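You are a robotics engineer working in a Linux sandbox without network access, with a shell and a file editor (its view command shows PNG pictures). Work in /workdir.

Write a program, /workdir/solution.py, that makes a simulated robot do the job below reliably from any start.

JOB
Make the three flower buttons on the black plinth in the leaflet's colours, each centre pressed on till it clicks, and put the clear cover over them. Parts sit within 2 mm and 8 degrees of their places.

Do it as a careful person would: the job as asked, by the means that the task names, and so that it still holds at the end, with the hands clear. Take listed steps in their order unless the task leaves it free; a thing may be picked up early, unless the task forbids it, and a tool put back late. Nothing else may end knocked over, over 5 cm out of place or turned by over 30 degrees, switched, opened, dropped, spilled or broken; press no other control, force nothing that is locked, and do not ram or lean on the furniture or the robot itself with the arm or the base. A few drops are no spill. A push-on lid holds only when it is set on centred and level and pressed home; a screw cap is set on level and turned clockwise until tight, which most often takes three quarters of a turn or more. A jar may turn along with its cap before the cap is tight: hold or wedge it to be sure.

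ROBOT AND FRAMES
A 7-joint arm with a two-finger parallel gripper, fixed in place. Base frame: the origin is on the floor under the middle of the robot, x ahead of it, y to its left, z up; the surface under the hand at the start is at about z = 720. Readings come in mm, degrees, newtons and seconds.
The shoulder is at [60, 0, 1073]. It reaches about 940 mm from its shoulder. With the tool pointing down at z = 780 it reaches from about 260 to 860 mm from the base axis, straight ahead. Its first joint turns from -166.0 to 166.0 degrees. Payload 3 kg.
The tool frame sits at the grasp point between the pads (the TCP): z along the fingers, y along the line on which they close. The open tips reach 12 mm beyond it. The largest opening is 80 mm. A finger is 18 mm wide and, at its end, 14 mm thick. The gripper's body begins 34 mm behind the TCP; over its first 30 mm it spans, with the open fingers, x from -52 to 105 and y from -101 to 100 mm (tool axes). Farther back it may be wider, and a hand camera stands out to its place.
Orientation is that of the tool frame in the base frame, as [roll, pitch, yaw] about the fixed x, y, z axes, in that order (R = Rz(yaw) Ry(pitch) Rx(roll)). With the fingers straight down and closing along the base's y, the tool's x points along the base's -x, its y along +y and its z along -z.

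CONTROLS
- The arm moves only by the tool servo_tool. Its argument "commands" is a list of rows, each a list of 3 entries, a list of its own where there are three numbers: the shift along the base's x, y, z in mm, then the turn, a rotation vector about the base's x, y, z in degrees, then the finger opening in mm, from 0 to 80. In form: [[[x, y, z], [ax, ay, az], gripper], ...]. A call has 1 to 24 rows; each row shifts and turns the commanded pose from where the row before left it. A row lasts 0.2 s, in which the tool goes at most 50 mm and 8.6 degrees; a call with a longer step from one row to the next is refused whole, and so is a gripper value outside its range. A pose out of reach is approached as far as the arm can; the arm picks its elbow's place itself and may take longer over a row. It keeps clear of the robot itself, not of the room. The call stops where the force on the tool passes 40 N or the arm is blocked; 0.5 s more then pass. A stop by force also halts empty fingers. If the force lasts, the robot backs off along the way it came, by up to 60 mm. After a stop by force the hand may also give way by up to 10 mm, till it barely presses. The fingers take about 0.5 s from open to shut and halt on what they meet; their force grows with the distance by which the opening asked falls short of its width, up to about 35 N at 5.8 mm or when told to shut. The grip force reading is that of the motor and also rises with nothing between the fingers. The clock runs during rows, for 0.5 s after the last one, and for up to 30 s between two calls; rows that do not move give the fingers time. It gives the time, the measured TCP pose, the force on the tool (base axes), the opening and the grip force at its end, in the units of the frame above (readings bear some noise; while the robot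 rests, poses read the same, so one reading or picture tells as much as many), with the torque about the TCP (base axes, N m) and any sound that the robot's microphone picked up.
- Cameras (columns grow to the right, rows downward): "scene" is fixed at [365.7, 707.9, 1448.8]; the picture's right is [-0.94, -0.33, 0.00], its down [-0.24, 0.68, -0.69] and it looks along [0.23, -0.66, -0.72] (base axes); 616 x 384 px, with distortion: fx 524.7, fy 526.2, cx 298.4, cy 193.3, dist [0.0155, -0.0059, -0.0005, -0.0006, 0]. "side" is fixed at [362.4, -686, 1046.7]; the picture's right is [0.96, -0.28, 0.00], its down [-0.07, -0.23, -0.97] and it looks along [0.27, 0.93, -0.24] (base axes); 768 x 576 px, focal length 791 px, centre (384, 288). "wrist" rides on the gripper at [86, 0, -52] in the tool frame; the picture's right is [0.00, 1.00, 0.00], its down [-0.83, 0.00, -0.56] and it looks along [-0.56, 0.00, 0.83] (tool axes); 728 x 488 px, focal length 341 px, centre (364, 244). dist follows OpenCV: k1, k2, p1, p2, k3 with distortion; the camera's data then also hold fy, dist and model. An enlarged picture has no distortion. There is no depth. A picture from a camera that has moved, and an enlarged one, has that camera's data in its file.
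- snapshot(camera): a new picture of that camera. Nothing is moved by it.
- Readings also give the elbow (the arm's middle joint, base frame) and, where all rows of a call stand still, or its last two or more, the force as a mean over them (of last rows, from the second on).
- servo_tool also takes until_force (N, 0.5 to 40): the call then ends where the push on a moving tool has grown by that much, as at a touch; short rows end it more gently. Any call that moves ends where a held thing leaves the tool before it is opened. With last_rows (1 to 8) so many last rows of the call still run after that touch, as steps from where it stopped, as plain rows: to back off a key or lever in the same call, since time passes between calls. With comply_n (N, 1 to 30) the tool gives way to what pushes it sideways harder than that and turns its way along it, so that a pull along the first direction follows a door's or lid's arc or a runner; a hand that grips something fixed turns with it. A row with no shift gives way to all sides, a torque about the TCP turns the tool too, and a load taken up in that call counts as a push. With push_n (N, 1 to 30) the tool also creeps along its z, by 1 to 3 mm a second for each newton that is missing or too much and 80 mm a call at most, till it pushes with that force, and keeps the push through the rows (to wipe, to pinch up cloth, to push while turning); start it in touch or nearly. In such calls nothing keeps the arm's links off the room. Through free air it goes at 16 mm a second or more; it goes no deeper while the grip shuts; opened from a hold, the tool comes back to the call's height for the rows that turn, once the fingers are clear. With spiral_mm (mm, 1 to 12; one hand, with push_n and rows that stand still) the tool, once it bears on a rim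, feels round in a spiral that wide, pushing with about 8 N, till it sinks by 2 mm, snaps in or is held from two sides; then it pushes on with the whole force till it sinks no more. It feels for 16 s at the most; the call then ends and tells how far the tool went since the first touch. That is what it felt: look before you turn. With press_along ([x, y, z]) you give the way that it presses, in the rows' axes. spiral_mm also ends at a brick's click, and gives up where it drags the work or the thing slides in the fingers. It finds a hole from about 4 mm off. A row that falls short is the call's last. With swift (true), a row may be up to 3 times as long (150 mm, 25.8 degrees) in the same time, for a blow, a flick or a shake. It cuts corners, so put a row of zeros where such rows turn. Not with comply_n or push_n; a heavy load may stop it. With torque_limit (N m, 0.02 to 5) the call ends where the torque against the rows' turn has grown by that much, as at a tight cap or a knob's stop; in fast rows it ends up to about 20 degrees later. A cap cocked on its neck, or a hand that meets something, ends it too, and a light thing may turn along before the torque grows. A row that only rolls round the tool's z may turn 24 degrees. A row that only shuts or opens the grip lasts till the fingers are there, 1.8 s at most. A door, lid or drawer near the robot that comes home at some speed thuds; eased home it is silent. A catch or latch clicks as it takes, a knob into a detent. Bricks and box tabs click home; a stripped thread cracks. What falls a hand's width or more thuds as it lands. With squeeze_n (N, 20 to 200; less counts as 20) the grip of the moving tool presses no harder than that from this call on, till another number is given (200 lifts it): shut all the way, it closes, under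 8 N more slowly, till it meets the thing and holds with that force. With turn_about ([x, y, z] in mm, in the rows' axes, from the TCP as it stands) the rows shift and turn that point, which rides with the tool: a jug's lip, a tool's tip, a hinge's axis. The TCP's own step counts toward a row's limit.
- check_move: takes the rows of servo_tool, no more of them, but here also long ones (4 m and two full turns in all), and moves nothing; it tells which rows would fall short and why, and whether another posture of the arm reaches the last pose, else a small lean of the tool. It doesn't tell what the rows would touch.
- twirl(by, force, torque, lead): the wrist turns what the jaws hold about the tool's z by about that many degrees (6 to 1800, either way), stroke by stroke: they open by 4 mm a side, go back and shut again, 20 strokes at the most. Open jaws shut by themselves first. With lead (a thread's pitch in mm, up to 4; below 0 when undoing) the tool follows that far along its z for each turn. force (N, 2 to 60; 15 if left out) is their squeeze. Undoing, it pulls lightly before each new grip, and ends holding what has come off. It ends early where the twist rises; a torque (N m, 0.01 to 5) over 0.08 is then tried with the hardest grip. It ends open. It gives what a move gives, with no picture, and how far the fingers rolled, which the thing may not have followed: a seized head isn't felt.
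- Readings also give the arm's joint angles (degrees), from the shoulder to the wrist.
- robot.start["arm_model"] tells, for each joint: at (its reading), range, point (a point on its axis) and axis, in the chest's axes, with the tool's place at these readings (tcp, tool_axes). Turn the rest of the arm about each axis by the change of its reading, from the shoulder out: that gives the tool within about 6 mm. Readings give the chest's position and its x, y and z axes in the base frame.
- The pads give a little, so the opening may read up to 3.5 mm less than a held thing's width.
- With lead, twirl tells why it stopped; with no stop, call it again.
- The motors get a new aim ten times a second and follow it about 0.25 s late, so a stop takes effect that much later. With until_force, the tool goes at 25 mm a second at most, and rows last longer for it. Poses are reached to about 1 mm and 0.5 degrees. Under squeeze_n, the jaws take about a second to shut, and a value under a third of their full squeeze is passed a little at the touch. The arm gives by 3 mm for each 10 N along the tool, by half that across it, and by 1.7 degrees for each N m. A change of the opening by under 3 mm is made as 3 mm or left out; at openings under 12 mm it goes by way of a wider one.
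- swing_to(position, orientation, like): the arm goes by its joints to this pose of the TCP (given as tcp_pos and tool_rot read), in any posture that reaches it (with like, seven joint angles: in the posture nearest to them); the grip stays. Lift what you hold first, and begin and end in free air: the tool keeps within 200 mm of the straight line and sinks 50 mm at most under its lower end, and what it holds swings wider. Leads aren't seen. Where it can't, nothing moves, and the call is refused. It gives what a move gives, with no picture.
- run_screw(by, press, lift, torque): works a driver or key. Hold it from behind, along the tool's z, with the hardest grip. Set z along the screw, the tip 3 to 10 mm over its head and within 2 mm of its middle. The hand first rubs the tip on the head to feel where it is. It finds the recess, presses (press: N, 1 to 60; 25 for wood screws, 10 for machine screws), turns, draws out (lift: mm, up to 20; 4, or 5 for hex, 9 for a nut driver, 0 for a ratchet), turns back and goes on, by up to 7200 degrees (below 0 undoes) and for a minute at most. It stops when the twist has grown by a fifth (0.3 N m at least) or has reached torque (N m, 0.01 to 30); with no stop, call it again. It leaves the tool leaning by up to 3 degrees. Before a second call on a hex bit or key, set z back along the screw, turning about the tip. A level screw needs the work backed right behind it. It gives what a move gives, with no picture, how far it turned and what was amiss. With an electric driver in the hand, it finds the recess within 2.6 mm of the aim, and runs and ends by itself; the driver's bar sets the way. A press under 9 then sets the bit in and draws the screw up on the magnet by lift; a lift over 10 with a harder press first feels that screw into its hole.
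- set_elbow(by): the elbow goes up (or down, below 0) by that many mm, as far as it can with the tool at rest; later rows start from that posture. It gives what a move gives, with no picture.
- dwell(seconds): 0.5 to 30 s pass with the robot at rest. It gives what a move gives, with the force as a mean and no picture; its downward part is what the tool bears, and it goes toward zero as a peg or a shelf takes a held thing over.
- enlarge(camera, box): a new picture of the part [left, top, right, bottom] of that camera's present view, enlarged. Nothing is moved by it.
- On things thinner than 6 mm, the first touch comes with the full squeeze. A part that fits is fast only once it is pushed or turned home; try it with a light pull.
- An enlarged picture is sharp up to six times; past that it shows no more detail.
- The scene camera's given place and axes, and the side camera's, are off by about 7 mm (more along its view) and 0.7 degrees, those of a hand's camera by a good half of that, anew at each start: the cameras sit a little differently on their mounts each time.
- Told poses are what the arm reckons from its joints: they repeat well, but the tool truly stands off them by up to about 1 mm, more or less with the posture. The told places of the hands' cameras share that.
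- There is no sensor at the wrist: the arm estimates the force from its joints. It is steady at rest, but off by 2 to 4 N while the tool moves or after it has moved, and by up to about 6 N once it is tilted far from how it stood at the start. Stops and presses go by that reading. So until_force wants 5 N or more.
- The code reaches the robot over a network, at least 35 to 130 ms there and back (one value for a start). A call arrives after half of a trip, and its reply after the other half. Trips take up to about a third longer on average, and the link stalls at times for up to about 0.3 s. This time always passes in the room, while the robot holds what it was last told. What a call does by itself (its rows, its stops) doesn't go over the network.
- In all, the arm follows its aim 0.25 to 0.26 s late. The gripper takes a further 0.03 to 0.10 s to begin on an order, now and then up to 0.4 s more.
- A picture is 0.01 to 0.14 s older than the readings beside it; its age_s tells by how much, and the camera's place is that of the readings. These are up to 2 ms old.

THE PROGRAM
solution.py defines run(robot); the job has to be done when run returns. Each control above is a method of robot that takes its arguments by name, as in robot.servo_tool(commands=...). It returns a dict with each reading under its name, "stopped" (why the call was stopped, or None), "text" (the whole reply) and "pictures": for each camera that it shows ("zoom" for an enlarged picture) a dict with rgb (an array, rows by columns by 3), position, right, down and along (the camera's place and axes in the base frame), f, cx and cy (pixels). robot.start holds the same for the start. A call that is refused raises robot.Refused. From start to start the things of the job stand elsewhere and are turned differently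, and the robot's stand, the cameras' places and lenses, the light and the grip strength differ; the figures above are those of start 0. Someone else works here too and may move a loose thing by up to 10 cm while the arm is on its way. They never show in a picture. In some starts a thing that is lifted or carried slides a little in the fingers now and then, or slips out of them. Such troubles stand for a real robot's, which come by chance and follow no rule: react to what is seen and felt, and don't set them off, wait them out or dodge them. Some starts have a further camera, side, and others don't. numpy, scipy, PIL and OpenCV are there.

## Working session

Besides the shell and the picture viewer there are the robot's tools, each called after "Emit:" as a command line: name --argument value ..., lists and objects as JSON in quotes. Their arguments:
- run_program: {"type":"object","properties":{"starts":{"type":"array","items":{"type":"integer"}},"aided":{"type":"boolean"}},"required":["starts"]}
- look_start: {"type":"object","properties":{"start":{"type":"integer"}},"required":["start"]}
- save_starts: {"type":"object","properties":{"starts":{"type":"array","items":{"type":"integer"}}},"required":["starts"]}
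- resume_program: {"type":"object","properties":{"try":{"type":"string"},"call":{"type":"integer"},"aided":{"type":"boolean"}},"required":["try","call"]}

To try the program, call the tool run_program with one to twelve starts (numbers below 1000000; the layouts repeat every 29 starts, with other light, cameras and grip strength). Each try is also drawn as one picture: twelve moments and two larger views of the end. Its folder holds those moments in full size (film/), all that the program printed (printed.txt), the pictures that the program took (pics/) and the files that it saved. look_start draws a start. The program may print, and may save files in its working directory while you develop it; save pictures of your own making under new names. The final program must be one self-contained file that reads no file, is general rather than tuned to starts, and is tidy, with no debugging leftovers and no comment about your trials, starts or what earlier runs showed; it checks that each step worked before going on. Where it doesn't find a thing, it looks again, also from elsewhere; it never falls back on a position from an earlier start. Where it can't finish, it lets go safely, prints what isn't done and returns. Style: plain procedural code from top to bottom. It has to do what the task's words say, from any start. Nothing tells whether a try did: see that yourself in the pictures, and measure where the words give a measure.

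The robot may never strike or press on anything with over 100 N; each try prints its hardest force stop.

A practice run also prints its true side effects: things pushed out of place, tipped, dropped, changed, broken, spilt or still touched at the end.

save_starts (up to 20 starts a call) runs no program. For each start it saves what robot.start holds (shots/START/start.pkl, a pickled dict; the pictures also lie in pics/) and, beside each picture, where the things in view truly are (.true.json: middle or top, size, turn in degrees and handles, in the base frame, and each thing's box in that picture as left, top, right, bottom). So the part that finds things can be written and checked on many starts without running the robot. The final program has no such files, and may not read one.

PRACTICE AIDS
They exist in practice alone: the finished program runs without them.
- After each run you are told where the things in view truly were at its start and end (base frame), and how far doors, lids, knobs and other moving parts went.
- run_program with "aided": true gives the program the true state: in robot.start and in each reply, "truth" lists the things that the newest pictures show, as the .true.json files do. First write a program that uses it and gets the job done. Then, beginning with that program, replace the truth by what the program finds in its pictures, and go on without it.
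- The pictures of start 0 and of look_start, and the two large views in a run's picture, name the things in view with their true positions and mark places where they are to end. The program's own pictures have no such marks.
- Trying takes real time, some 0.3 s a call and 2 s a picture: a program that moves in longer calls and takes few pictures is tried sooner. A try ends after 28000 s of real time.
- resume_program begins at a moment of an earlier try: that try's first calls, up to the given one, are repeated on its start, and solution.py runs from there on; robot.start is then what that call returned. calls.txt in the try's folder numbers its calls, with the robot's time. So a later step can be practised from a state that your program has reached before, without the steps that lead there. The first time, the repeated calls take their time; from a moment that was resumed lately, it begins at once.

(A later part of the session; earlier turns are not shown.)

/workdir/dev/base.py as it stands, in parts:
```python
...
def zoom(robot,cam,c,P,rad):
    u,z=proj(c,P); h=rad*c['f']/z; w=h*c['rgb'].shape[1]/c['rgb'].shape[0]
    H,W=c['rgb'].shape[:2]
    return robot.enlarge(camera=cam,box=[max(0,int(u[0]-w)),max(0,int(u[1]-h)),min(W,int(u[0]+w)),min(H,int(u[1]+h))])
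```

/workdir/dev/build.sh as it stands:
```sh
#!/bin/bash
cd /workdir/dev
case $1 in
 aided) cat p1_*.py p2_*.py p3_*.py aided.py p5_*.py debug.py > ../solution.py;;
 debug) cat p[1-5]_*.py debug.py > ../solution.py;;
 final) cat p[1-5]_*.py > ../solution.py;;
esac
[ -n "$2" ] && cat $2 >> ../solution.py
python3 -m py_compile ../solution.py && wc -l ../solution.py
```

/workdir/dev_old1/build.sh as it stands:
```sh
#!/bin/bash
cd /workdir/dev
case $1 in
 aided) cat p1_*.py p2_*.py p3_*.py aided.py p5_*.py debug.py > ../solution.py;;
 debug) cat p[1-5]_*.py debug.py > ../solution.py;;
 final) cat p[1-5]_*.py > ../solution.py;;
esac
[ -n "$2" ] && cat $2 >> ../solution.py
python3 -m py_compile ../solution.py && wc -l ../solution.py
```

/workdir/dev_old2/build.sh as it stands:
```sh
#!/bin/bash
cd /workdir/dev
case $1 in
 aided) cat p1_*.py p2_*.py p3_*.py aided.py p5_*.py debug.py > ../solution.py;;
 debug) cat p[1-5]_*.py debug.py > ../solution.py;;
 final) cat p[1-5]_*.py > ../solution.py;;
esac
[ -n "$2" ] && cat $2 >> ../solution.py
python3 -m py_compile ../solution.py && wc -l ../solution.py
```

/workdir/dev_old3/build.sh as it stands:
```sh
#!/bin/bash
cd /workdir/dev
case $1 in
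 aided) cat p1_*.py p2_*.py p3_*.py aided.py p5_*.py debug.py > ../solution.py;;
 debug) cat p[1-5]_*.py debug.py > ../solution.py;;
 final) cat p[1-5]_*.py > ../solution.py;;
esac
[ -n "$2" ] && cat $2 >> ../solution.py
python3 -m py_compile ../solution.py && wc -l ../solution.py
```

Emit:
run_program --starts '[135,142,134]' --aided true

```text
start 135: the program ran to its end; ended at 476 s after 364 calls; force stops 0; side effects: none; picture: runs/066_start135/film.png
truly, at the start (base frame, mm): sample plinth middle [524.0, 186.0, 733.0], turned 177.0 degrees; button back middle [513.0, 34.0, 730.0], turned 47.0 degrees; large orange petal ring middle [595.0, 470.0, 742.0], turned -111.0 degrees; small white petal ring middle [641.0, 378.0, 742.0], turned -80.0 degrees; button back middle [554.0, 99.0, 730.0], turned -156.0 degrees; large pink petal ring middle [665.0, 444.0, 742.0], turned -94.0 degrees; small yellow petal ring middle [501.0, 431.0, 742.0], turned -63.0 degrees; button back middle [511.0, 270.0, 730.0], turned 58.0 degrees; large green petal ring middle [525.0, 496.0, 742.0], turned -77.0 degrees; small red petal ring middle [571.0, 405.0, 742.0], turned -46.0 degrees; clear cover middle [770.0, 210.0, 737.0], turned -92.0 degrees; button centre middle [807.0, 19.0, 725.0], turned 147.0 degrees; button centre middle [672.0, 149.0, 725.0], turned 79.0 degrees; button centre middle [705.0, -10.0, 725.0], turned 165.0 degrees
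truly, at the end (base frame, mm): sample plinth middle [524.0, 186.0, 733.0], turned 177.0 degrees; button back middle [580.0, 184.0, 751.0], turned 48.0 degrees; large orange petal ring middle [579.0, 183.0, 751.0], turned -111.0 degrees; small white petal ring middle [579.0, 184.0, 754.0], turned -147.0 degrees; button back middle [524.0, 187.0, 751.0], turned -154.0 degrees; large pink petal ring middle [524.0, 185.0, 751.0], turned -110.0 degrees; small yellow petal ring middle [524.0, 186.0, 754.0], turned -74.0 degrees; button back middle [469.0, 189.0, 751.0], turned 45.0 degrees; large green petal ring middle [469.0, 188.0, 751.0], turned -111.0 degrees; small red petal ring middle [470.0, 188.0, 754.0], turned -75.0 degrees; clear cover middle [524.0, 187.0, 757.0], turned 177.0 degrees; button centre middle [580.0, 184.0, 761.0], turned 170.0 degrees; button centre middle [469.0, 189.0, 761.0], turned 93.0 degrees; button centre middle [524.0, 187.0, 761.0], turned 179.0 degrees; parts rail middle [665.0, 55.0, 729.0], turned 0.0 degrees; peg board middle [583.0, 439.0, 733.0], turned -111.0 degrees

start 142: the program ran to its end; ended at 464 s after 361 calls; force stops 0; side effects: none; picture: runs/066_start142/film.png
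truly, at the start (base frame, mm): sample plinth middle [664.0, 45.0, 733.0], turned 6.0 degrees; button back middle [791.0, 144.0, 730.0], turned -88.0 degrees; large orange petal ring middle [696.0, 367.0, 742.0], turned -103.0 degrees; small white petal ring middle [755.0, 283.0, 742.0], turned -72.0 degrees; button back middle [746.0, -90.0, 730.0], turned 50.0 degrees; large pink petal ring middle [770.0, 351.0, 742.0], turned -86.0 degrees; small yellow petal ring middle [608.0, 316.0, 742.0], turned -55.0 degrees; button back middle [918.0, -27.0, 730.0], turned -1.0 degrees; large green petal ring middle [624.0, 384.0, 742.0], turned -69.0 degrees; small red petal ring middle [682.0, 300.0, 742.0], turned -38.0 degrees; clear cover middle [862.0, 178.0, 737.0], turned -97.0 degrees; button centre middle [853.0, 6.0, 725.0], turned 129.0 degrees; button centre middle [623.0, -74.0, 725.0], turned -28.0 degrees; button centre middle [739.0, 182.0, 725.0], turned 50.0 degrees; green sieve middle [680.0, -207.0, 734.0], turned -81.0 degrees; parts rail middle [765.0, -45.0, 729.0], turned 0.0 degrees
truly, at the end (base frame, mm): sample plinth middle [664.0, 45.0, 733.0], turned 6.0 degrees; button back middle [665.0, 45.0, 751.0], turned -98.0 degrees; large orange petal ring middle [608.0, 39.0, 751.0], turned -138.0 degrees; small white petal ring middle [609.0, 38.0, 754.0], turned -101.0 degrees; button back middle [609.0, 39.0, 751.0], turned 137.0 degrees; large pink petal ring middle [664.0, 44.0, 751.0], turned -137.0 degrees; small yellow petal ring middle [665.0, 44.0, 754.0], turned -102.0 degrees; button back middle [719.0, 51.0, 751.0], turned 16.0 degrees; large green petal ring middle [719.0, 50.0, 751.0], turned -65.0 degrees; small red petal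 ring middle [720.0, 51.0, 754.0], turned -30.0 degrees; clear cover middle [665.0, 45.0, 757.0], turned -174.0 degrees; button centre middle [609.0, 39.0, 761.0], turned 90.0 degrees; button centre middle [665.0, 45.0, 761.0], turned -12.0 degrees; button centre middle [719.0, 51.0, 761.0], turned 34.0 degrees; parts rail middle [765.0, -45.0, 729.0], turned 0.0 degrees; green sieve middle [680.0, -207.0, 734.0], turned -81.0 degrees

start 134: the program ran to its end; ended at 474 s after 360 calls; force stops 0; side effects: none; picture: runs/066_start134/film.png
truly, at the start (base frame, mm): sample plinth middle [624.0, 68.0, 733.0], turned -177.0 degrees; button back middle [901.0, -160.0, 730.0], turned 118.0 degrees; large orange petal ring middle [725.0, 225.0, 742.0], turned -89.0 degrees; small white petal ring middle [802.0, 157.0, 742.0], turned -58.0 degrees; button back middle [909.0, -108.0, 730.0], turned 62.0 degrees; large pink petal ring middle [801.0, 226.0, 742.0], turned -72.0 degrees; small yellow petal ring middle [652.0, 155.0, 742.0], turned -41.0 degrees; button back middle [775.0, 67.0, 730.0], turned -34.0 degrees; large green petal ring middle [651.0, 224.0, 742.0], turned -55.0 degrees; small red petal ring middle [727.0, 156.0, 742.0], turned -24.0 degrees; clear cover middle [870.0, 24.0, 737.0], turned -90.0 degrees; button centre middle [749.0, -89.0, 725.0], turned 22.0 degrees; button centre middle [800.0, -61.0, 725.0], turned 81.0 degrees; button centre middle [736.0, -18.0, 725.0], turned -115.0 degrees; green sieve middle [680.0, -307.0, 734.0], turned -81.0 degrees
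truly, at the end (base frame, mm): sample plinth middle [624.0, 68.0, 733.0], turned -177.0 degrees; button back middle [624.0, 68.0, 751.0], turned 165.0 degrees; large orange petal ring middle [678.0, 69.0, 751.0], turned -106.0 degrees; small white petal ring middle [679.0, 69.0, 754.0], turned -70.0 degrees; button back middle [569.0, 65.0, 751.0], turned 74.0 degrees; large pink petal ring middle [624.0, 67.0, 751.0], turned -105.0 degrees; small yellow petal ring middle [625.0, 67.0, 754.0], turned -69.0 degrees; button back middle [679.0, 70.0, 751.0], turned -29.0 degrees; large green petal ring middle [568.0, 64.0, 751.0], turned -106.0 degrees; small red petal ring middle [569.0, 64.0, 754.0], turned -70.0 degrees; clear cover middle [623.0, 68.0, 757.0], turned -177.0 degrees; button centre middle [679.0, 70.0, 761.0], turned 83.0 degrees; button centre middle [624.0, 68.0, 761.0], turned 84.0 degrees; button centre middle [569.0, 65.0, 761.0], turned -112.0 degrees; peg board middle [726.0, 192.0, 733.0], turned -89.0 degrees; parts rail middle [765.0, -145.0, 729.0], turned 0.0 degrees
```

```bash
cd /workdir; cp dev/final_065.py solution.py; cd runs/065_start135; ls pics | head -8; ls pics/*.png | wc -l; cat pics/$(ls pics | grep wrist.json | sed -n 5p) | head -c 700; echo; awk '$2>=320 && $2<=490 {printf "%s:%s:%s ", $1,$2,substr($4,1,4)}' calls.txt
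```

```text
000_scene.json
000_scene.png
000_side.json
000_side.png
000_wrist.json
000_wrist.png
003_wrist.json
003_wrist.png
138
{"position": [374.1, 473.9, 1012.0], "right": [-0.784, 0.6207, 0.0011], "down": [0.513, 0.6471, 0.5641], "along": [0.3494, 0.4428, -0.8257], "f": 340.9, "cx": 364.0, "cy": 244.0, "age_s": 0.021}
203:320.4:enla 204:320.5:enla 205:321.7:serv 206:322.7:serv 207:324.9:serv 208:326.1:serv 209:327.9:serv 210:328.0:enla 211:330.9:serv 212:331.0:enla 213:332.9:serv 214:333.0:enla 215:334.1:serv 216:336.7:serv 217:338.1:serv 218:339.3:serv 219:340.6:serv 220:341.9:serv 221:343.3:serv 222:346.5:serv 223:346.6:enla 224:350.6:serv 225:350.7:enla 226:354.7:serv 227:354.8:enla 228:375.4:serv 229:377.2:serv 230:377.3:enla 231:381.3:serv 232:381.4:enla 233:385.4:serv 234:385.5:enla 235:394.3:enla 236:398.0:serv 237:398.1:enla 238:398.9:serv 239:404.0:serv 240:404.1:enla 241:408.1:serv 242:408.2:enla 243:412.2:serv 244:412.3:enla 245:432.4:serv 246:434.2:serv 247:434.3:enla 248:438.4:serv 249:438.4:enla 250:442.4:serv 251:442.5:enla 252:450.9:enla 253:456.5:serv 254:456.6:enla 255:457.8:serv 256:460.4:serv 257:461.8:serv 258:462.9:serv 259:464.1:serv 260:466.9:serv 261:467.0:enla 262:467.7:enla 263:467.8:enla 264:469.0:serv 265:470.0:serv 266:471.0:serv 267:472.0:serv 268:473.0:serv 269:474.0:serv 270:475.0:serv 271:475.9:serv 272:476.9:serv 273:479.5:serv 274:480.9:serv 275:482.6:serv 276:482.7:enla 277:485.1:serv 278:485.2:enla 279:485.8:enla 280:486.1:enla 281:489.0:serv 282:489.1:enla 
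```

```bash
cd /workdir; cat > dev/mont.py <<'E'
import sys,glob,cv2,numpy as np,os
run,a,b=sys.argv[1],int(sys.argv[2]),int(sys.argv[3]); w=int(sys.argv[4]) if len(sys.argv)>4 else 320
fs=[f for f in sorted(glob.glob(f'/workdir/runs/{run}/pics/*.png')) if a<=int(os.path.basename(f)[:3])<=b]
h=w*2//3; ims=[]
for f in fs:
    im=cv2.resize(cv2.imread(f),(w,h),interpolation=cv2.INTER_AREA); cv2.putText(im,os.path.basename(f)[:3],(3,14),0,0.5,(0,255,255),1); ims.append(im)
n=1600//w
while len(ims)%n: ims.append(np.zeros((h,w,3),np.uint8))
cv2.imwrite('/workdir/dev/mont.png',np.vstack([np.hstack(ims[i:i+n]) for i in range(0,len(ims),n)]))
E
python3 dev/mont.py 065_start135 210 262 320
```

```text
(no output)
```

View /workdir/dev/mont.png

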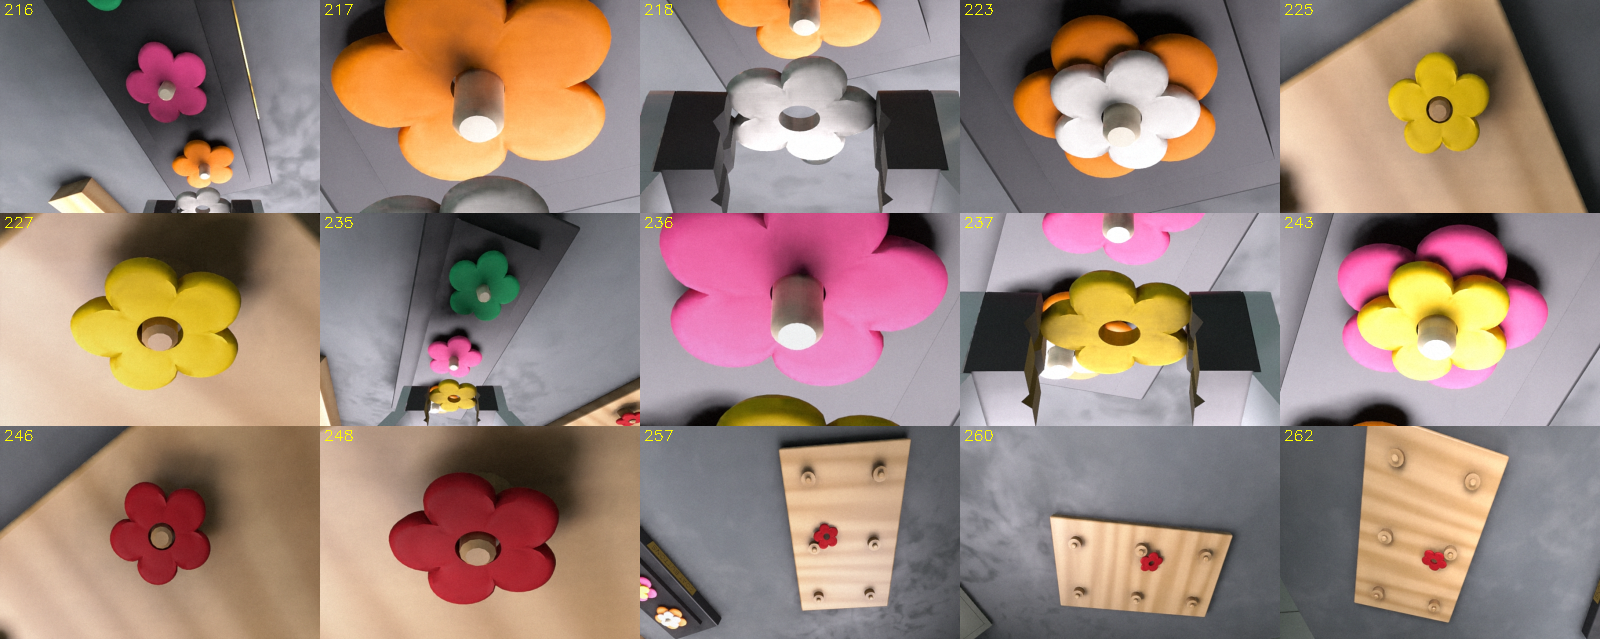

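```bash
cd /workdir; python3 dev/mont.py 065_start135 263 345 266
```

```text
(no output)
```

View /workdir/dev/mont.png

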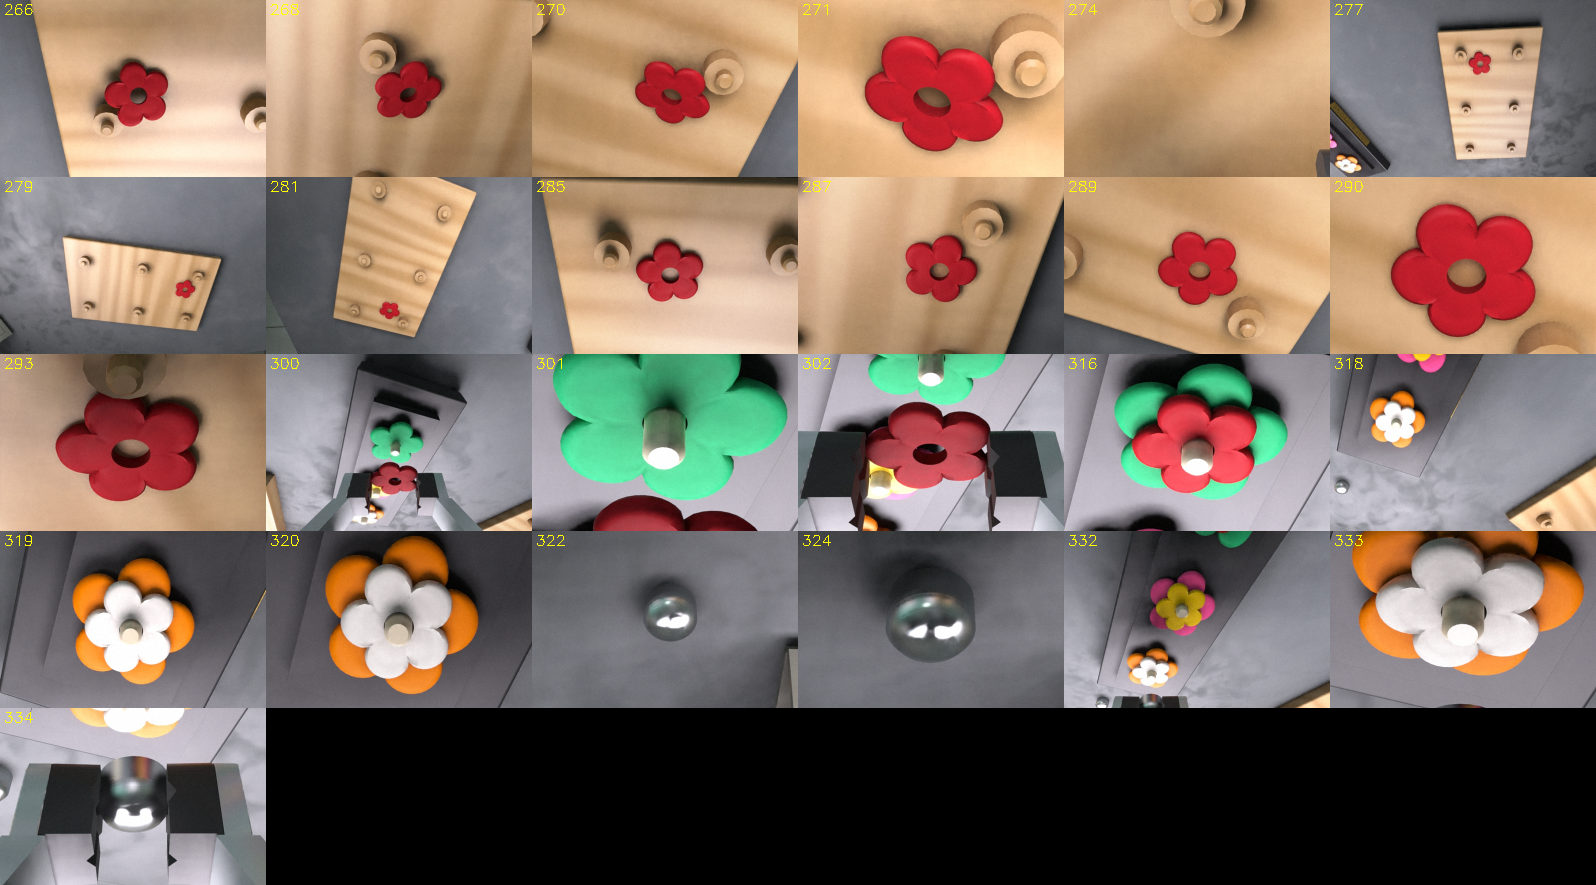

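```bash
cd /workdir/runs; python3 - <<'E'
import glob,os
for s in range(134,146):
    L=[l.split() for l in open(f'065_start{s}/calls.txt')]
    t=[float(l[1]) for l in L]
    print(s,len(L),'pics',len(glob.glob(f'065_start{s}/pics/*.png')),[(i+1,round(t[i]-t[i-1])) for i in range(1,len(t)) if t[i]-t[i-1]>6.5])
E
cd /workdir; cat > dev/mont2.py <<'E'
import sys,glob,cv2,numpy as np,os
w=100;h=67;n=16;rows=[]
for run in sys.argv[1:]:
    fs=sorted(glob.glob(f'/workdir/runs/{run}/pics/*zoom.png'))
    ims=[]
    for f in fs:
        im=cv2.resize(cv2.imread(f),(w,h),interpolation=cv2.INTER_AREA); cv2.putText(im,os.path.basename(f)[:3],(1,9),0,0.33,(0,255,255),1); ims.append(im)
    ims.append(np.full((h,w,3),255,np.uint8)); cv2.putText(ims[-1],run[-3:],(10,40),0,1,(0,0,0),2)
    while len(ims)%n: ims.append(np.zeros((h,w,3),np.uint8))
    rows+=[np.hstack(ims[i:i+n]) for i in range(0,len(ims),n)]
cv2.imwrite('/workdir/dev/mont.png',np.vstack(rows))
E
python3 dev/mont2.py 065_start134 065_start142
```

```text
134 384 pics 118 [(14, 25), (36, 16), (43, 11)]
135 424 pics 138 [(14, 25), (168, 21), (175, 8), (228, 21), (235, 9), (245, 20), (252, 8)]
136 349 pics 109 [(14, 25)]
137 359 pics 111 [(14, 25)]
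138 370 pics 112 [(14, 27)]
139 355 pics 111 [(14, 25)]
140 339 pics 111 [(14, 27)]
141 379 pics 117 [(14, 27), (246, 12), (253, 8)]
142 393 pics 119 [(14, 25), (52, 19)]
143 337 pics 111 [(14, 26)]
144 358 pics 119 [(14, 27), (247, 16)]
145 377 pics 123 [(14, 25), (132, 19), (337, 17)]
```

View /workdir/dev/mont.png

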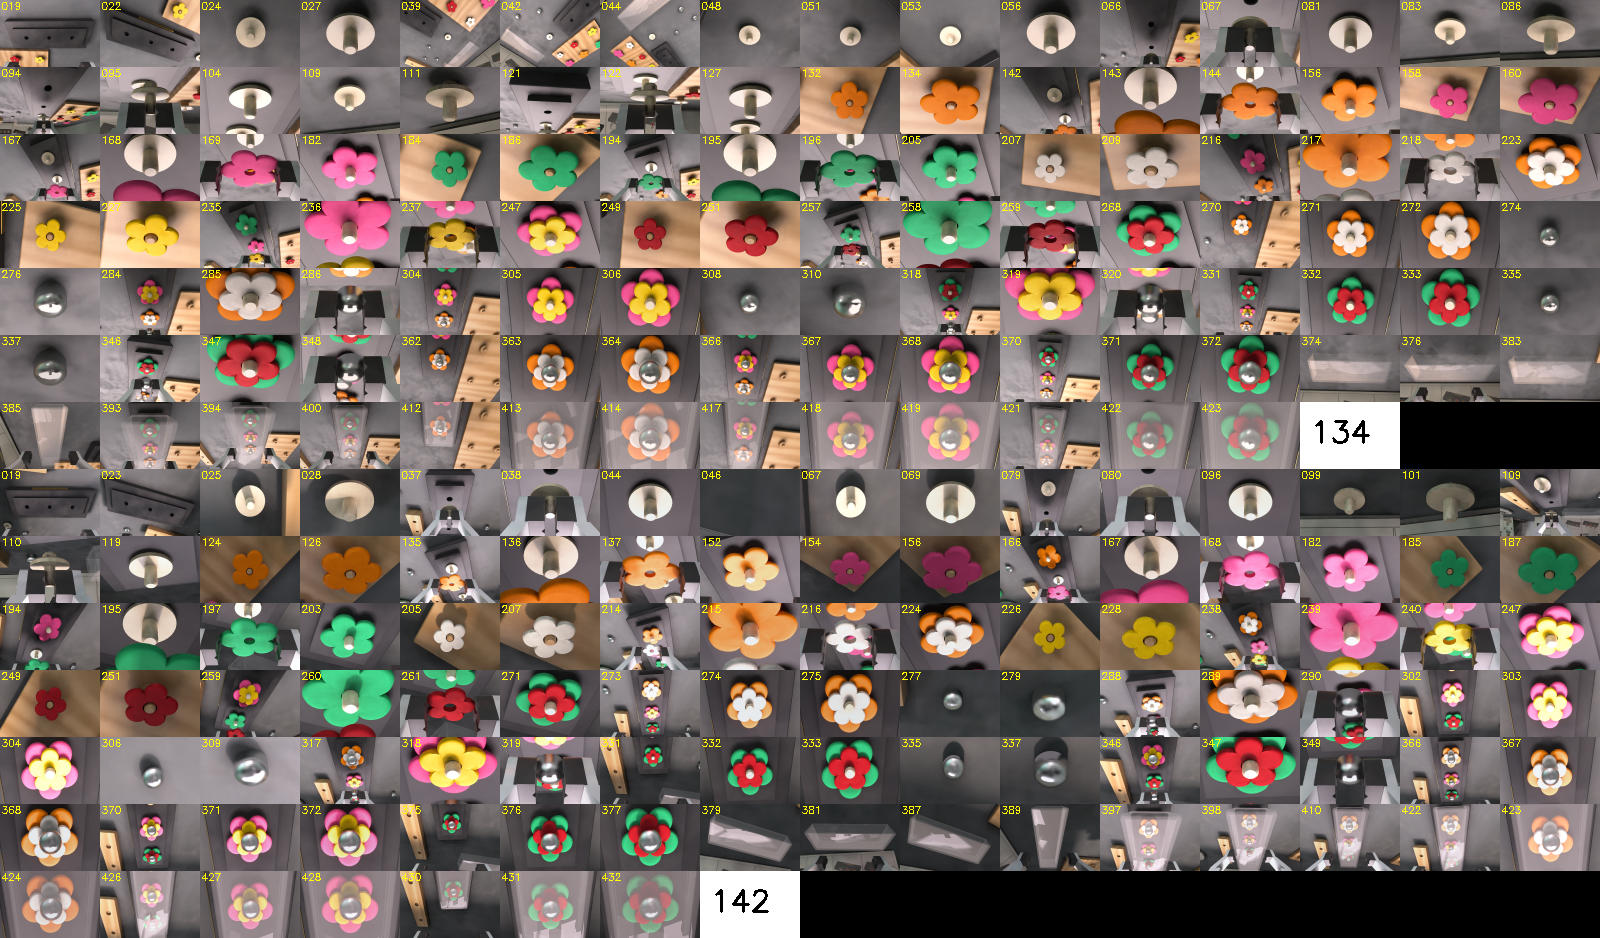

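```bash
cd /workdir; python3 dev/mont2.py 065_start141 065_start144 065_start145; cp dev/mont.png dev/mont_a.png; python3 dev/mont.py 065_start135 150 214 160
```

```text
(no output)
```

View /workdir/dev/mont_a.png

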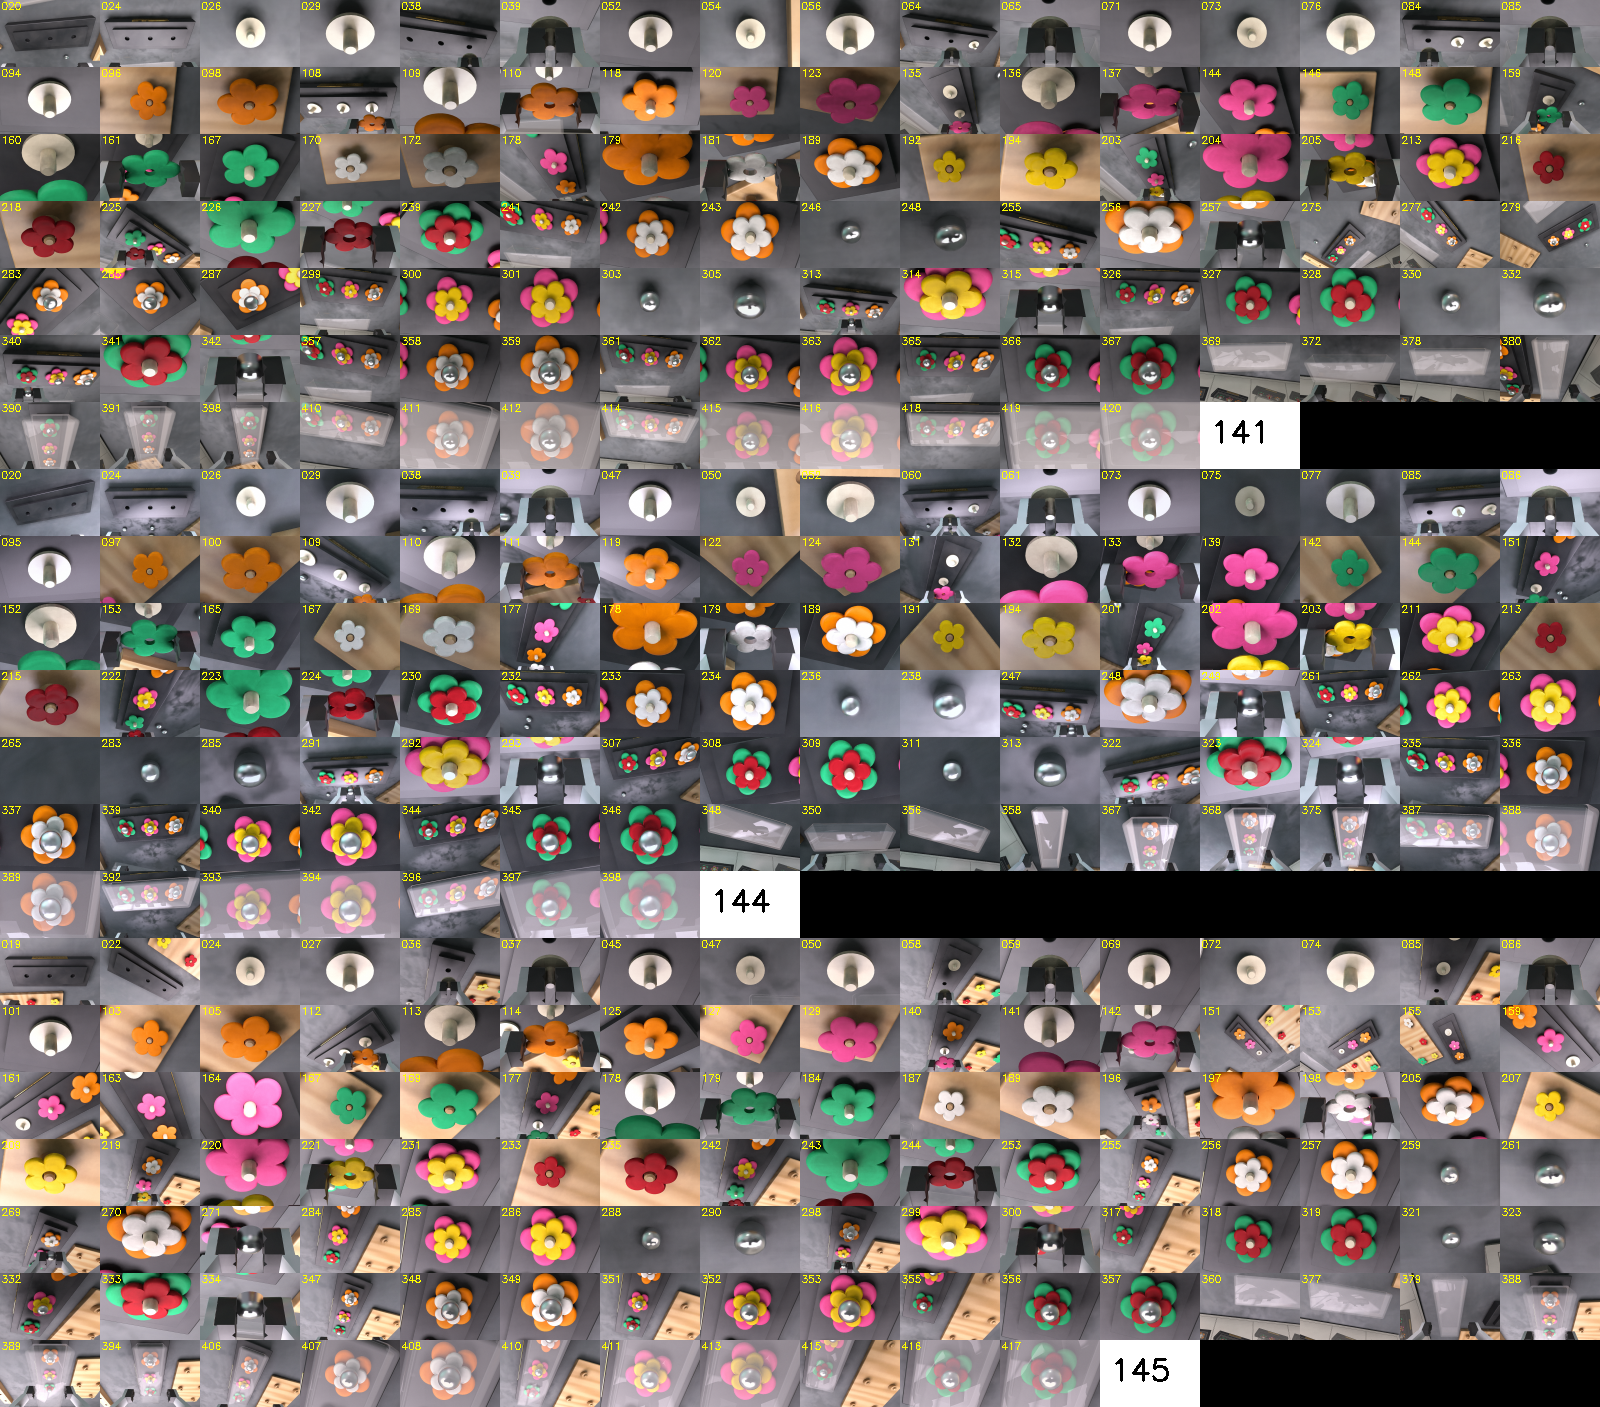

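View /workdir/dev/mont.png

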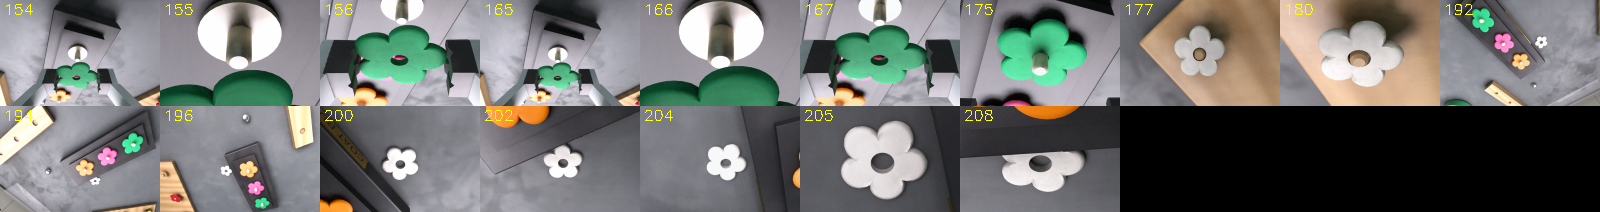

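```bash
cd /workdir
cd dev; ./build.sh debug
```

```text
2016 ../solution.py
```

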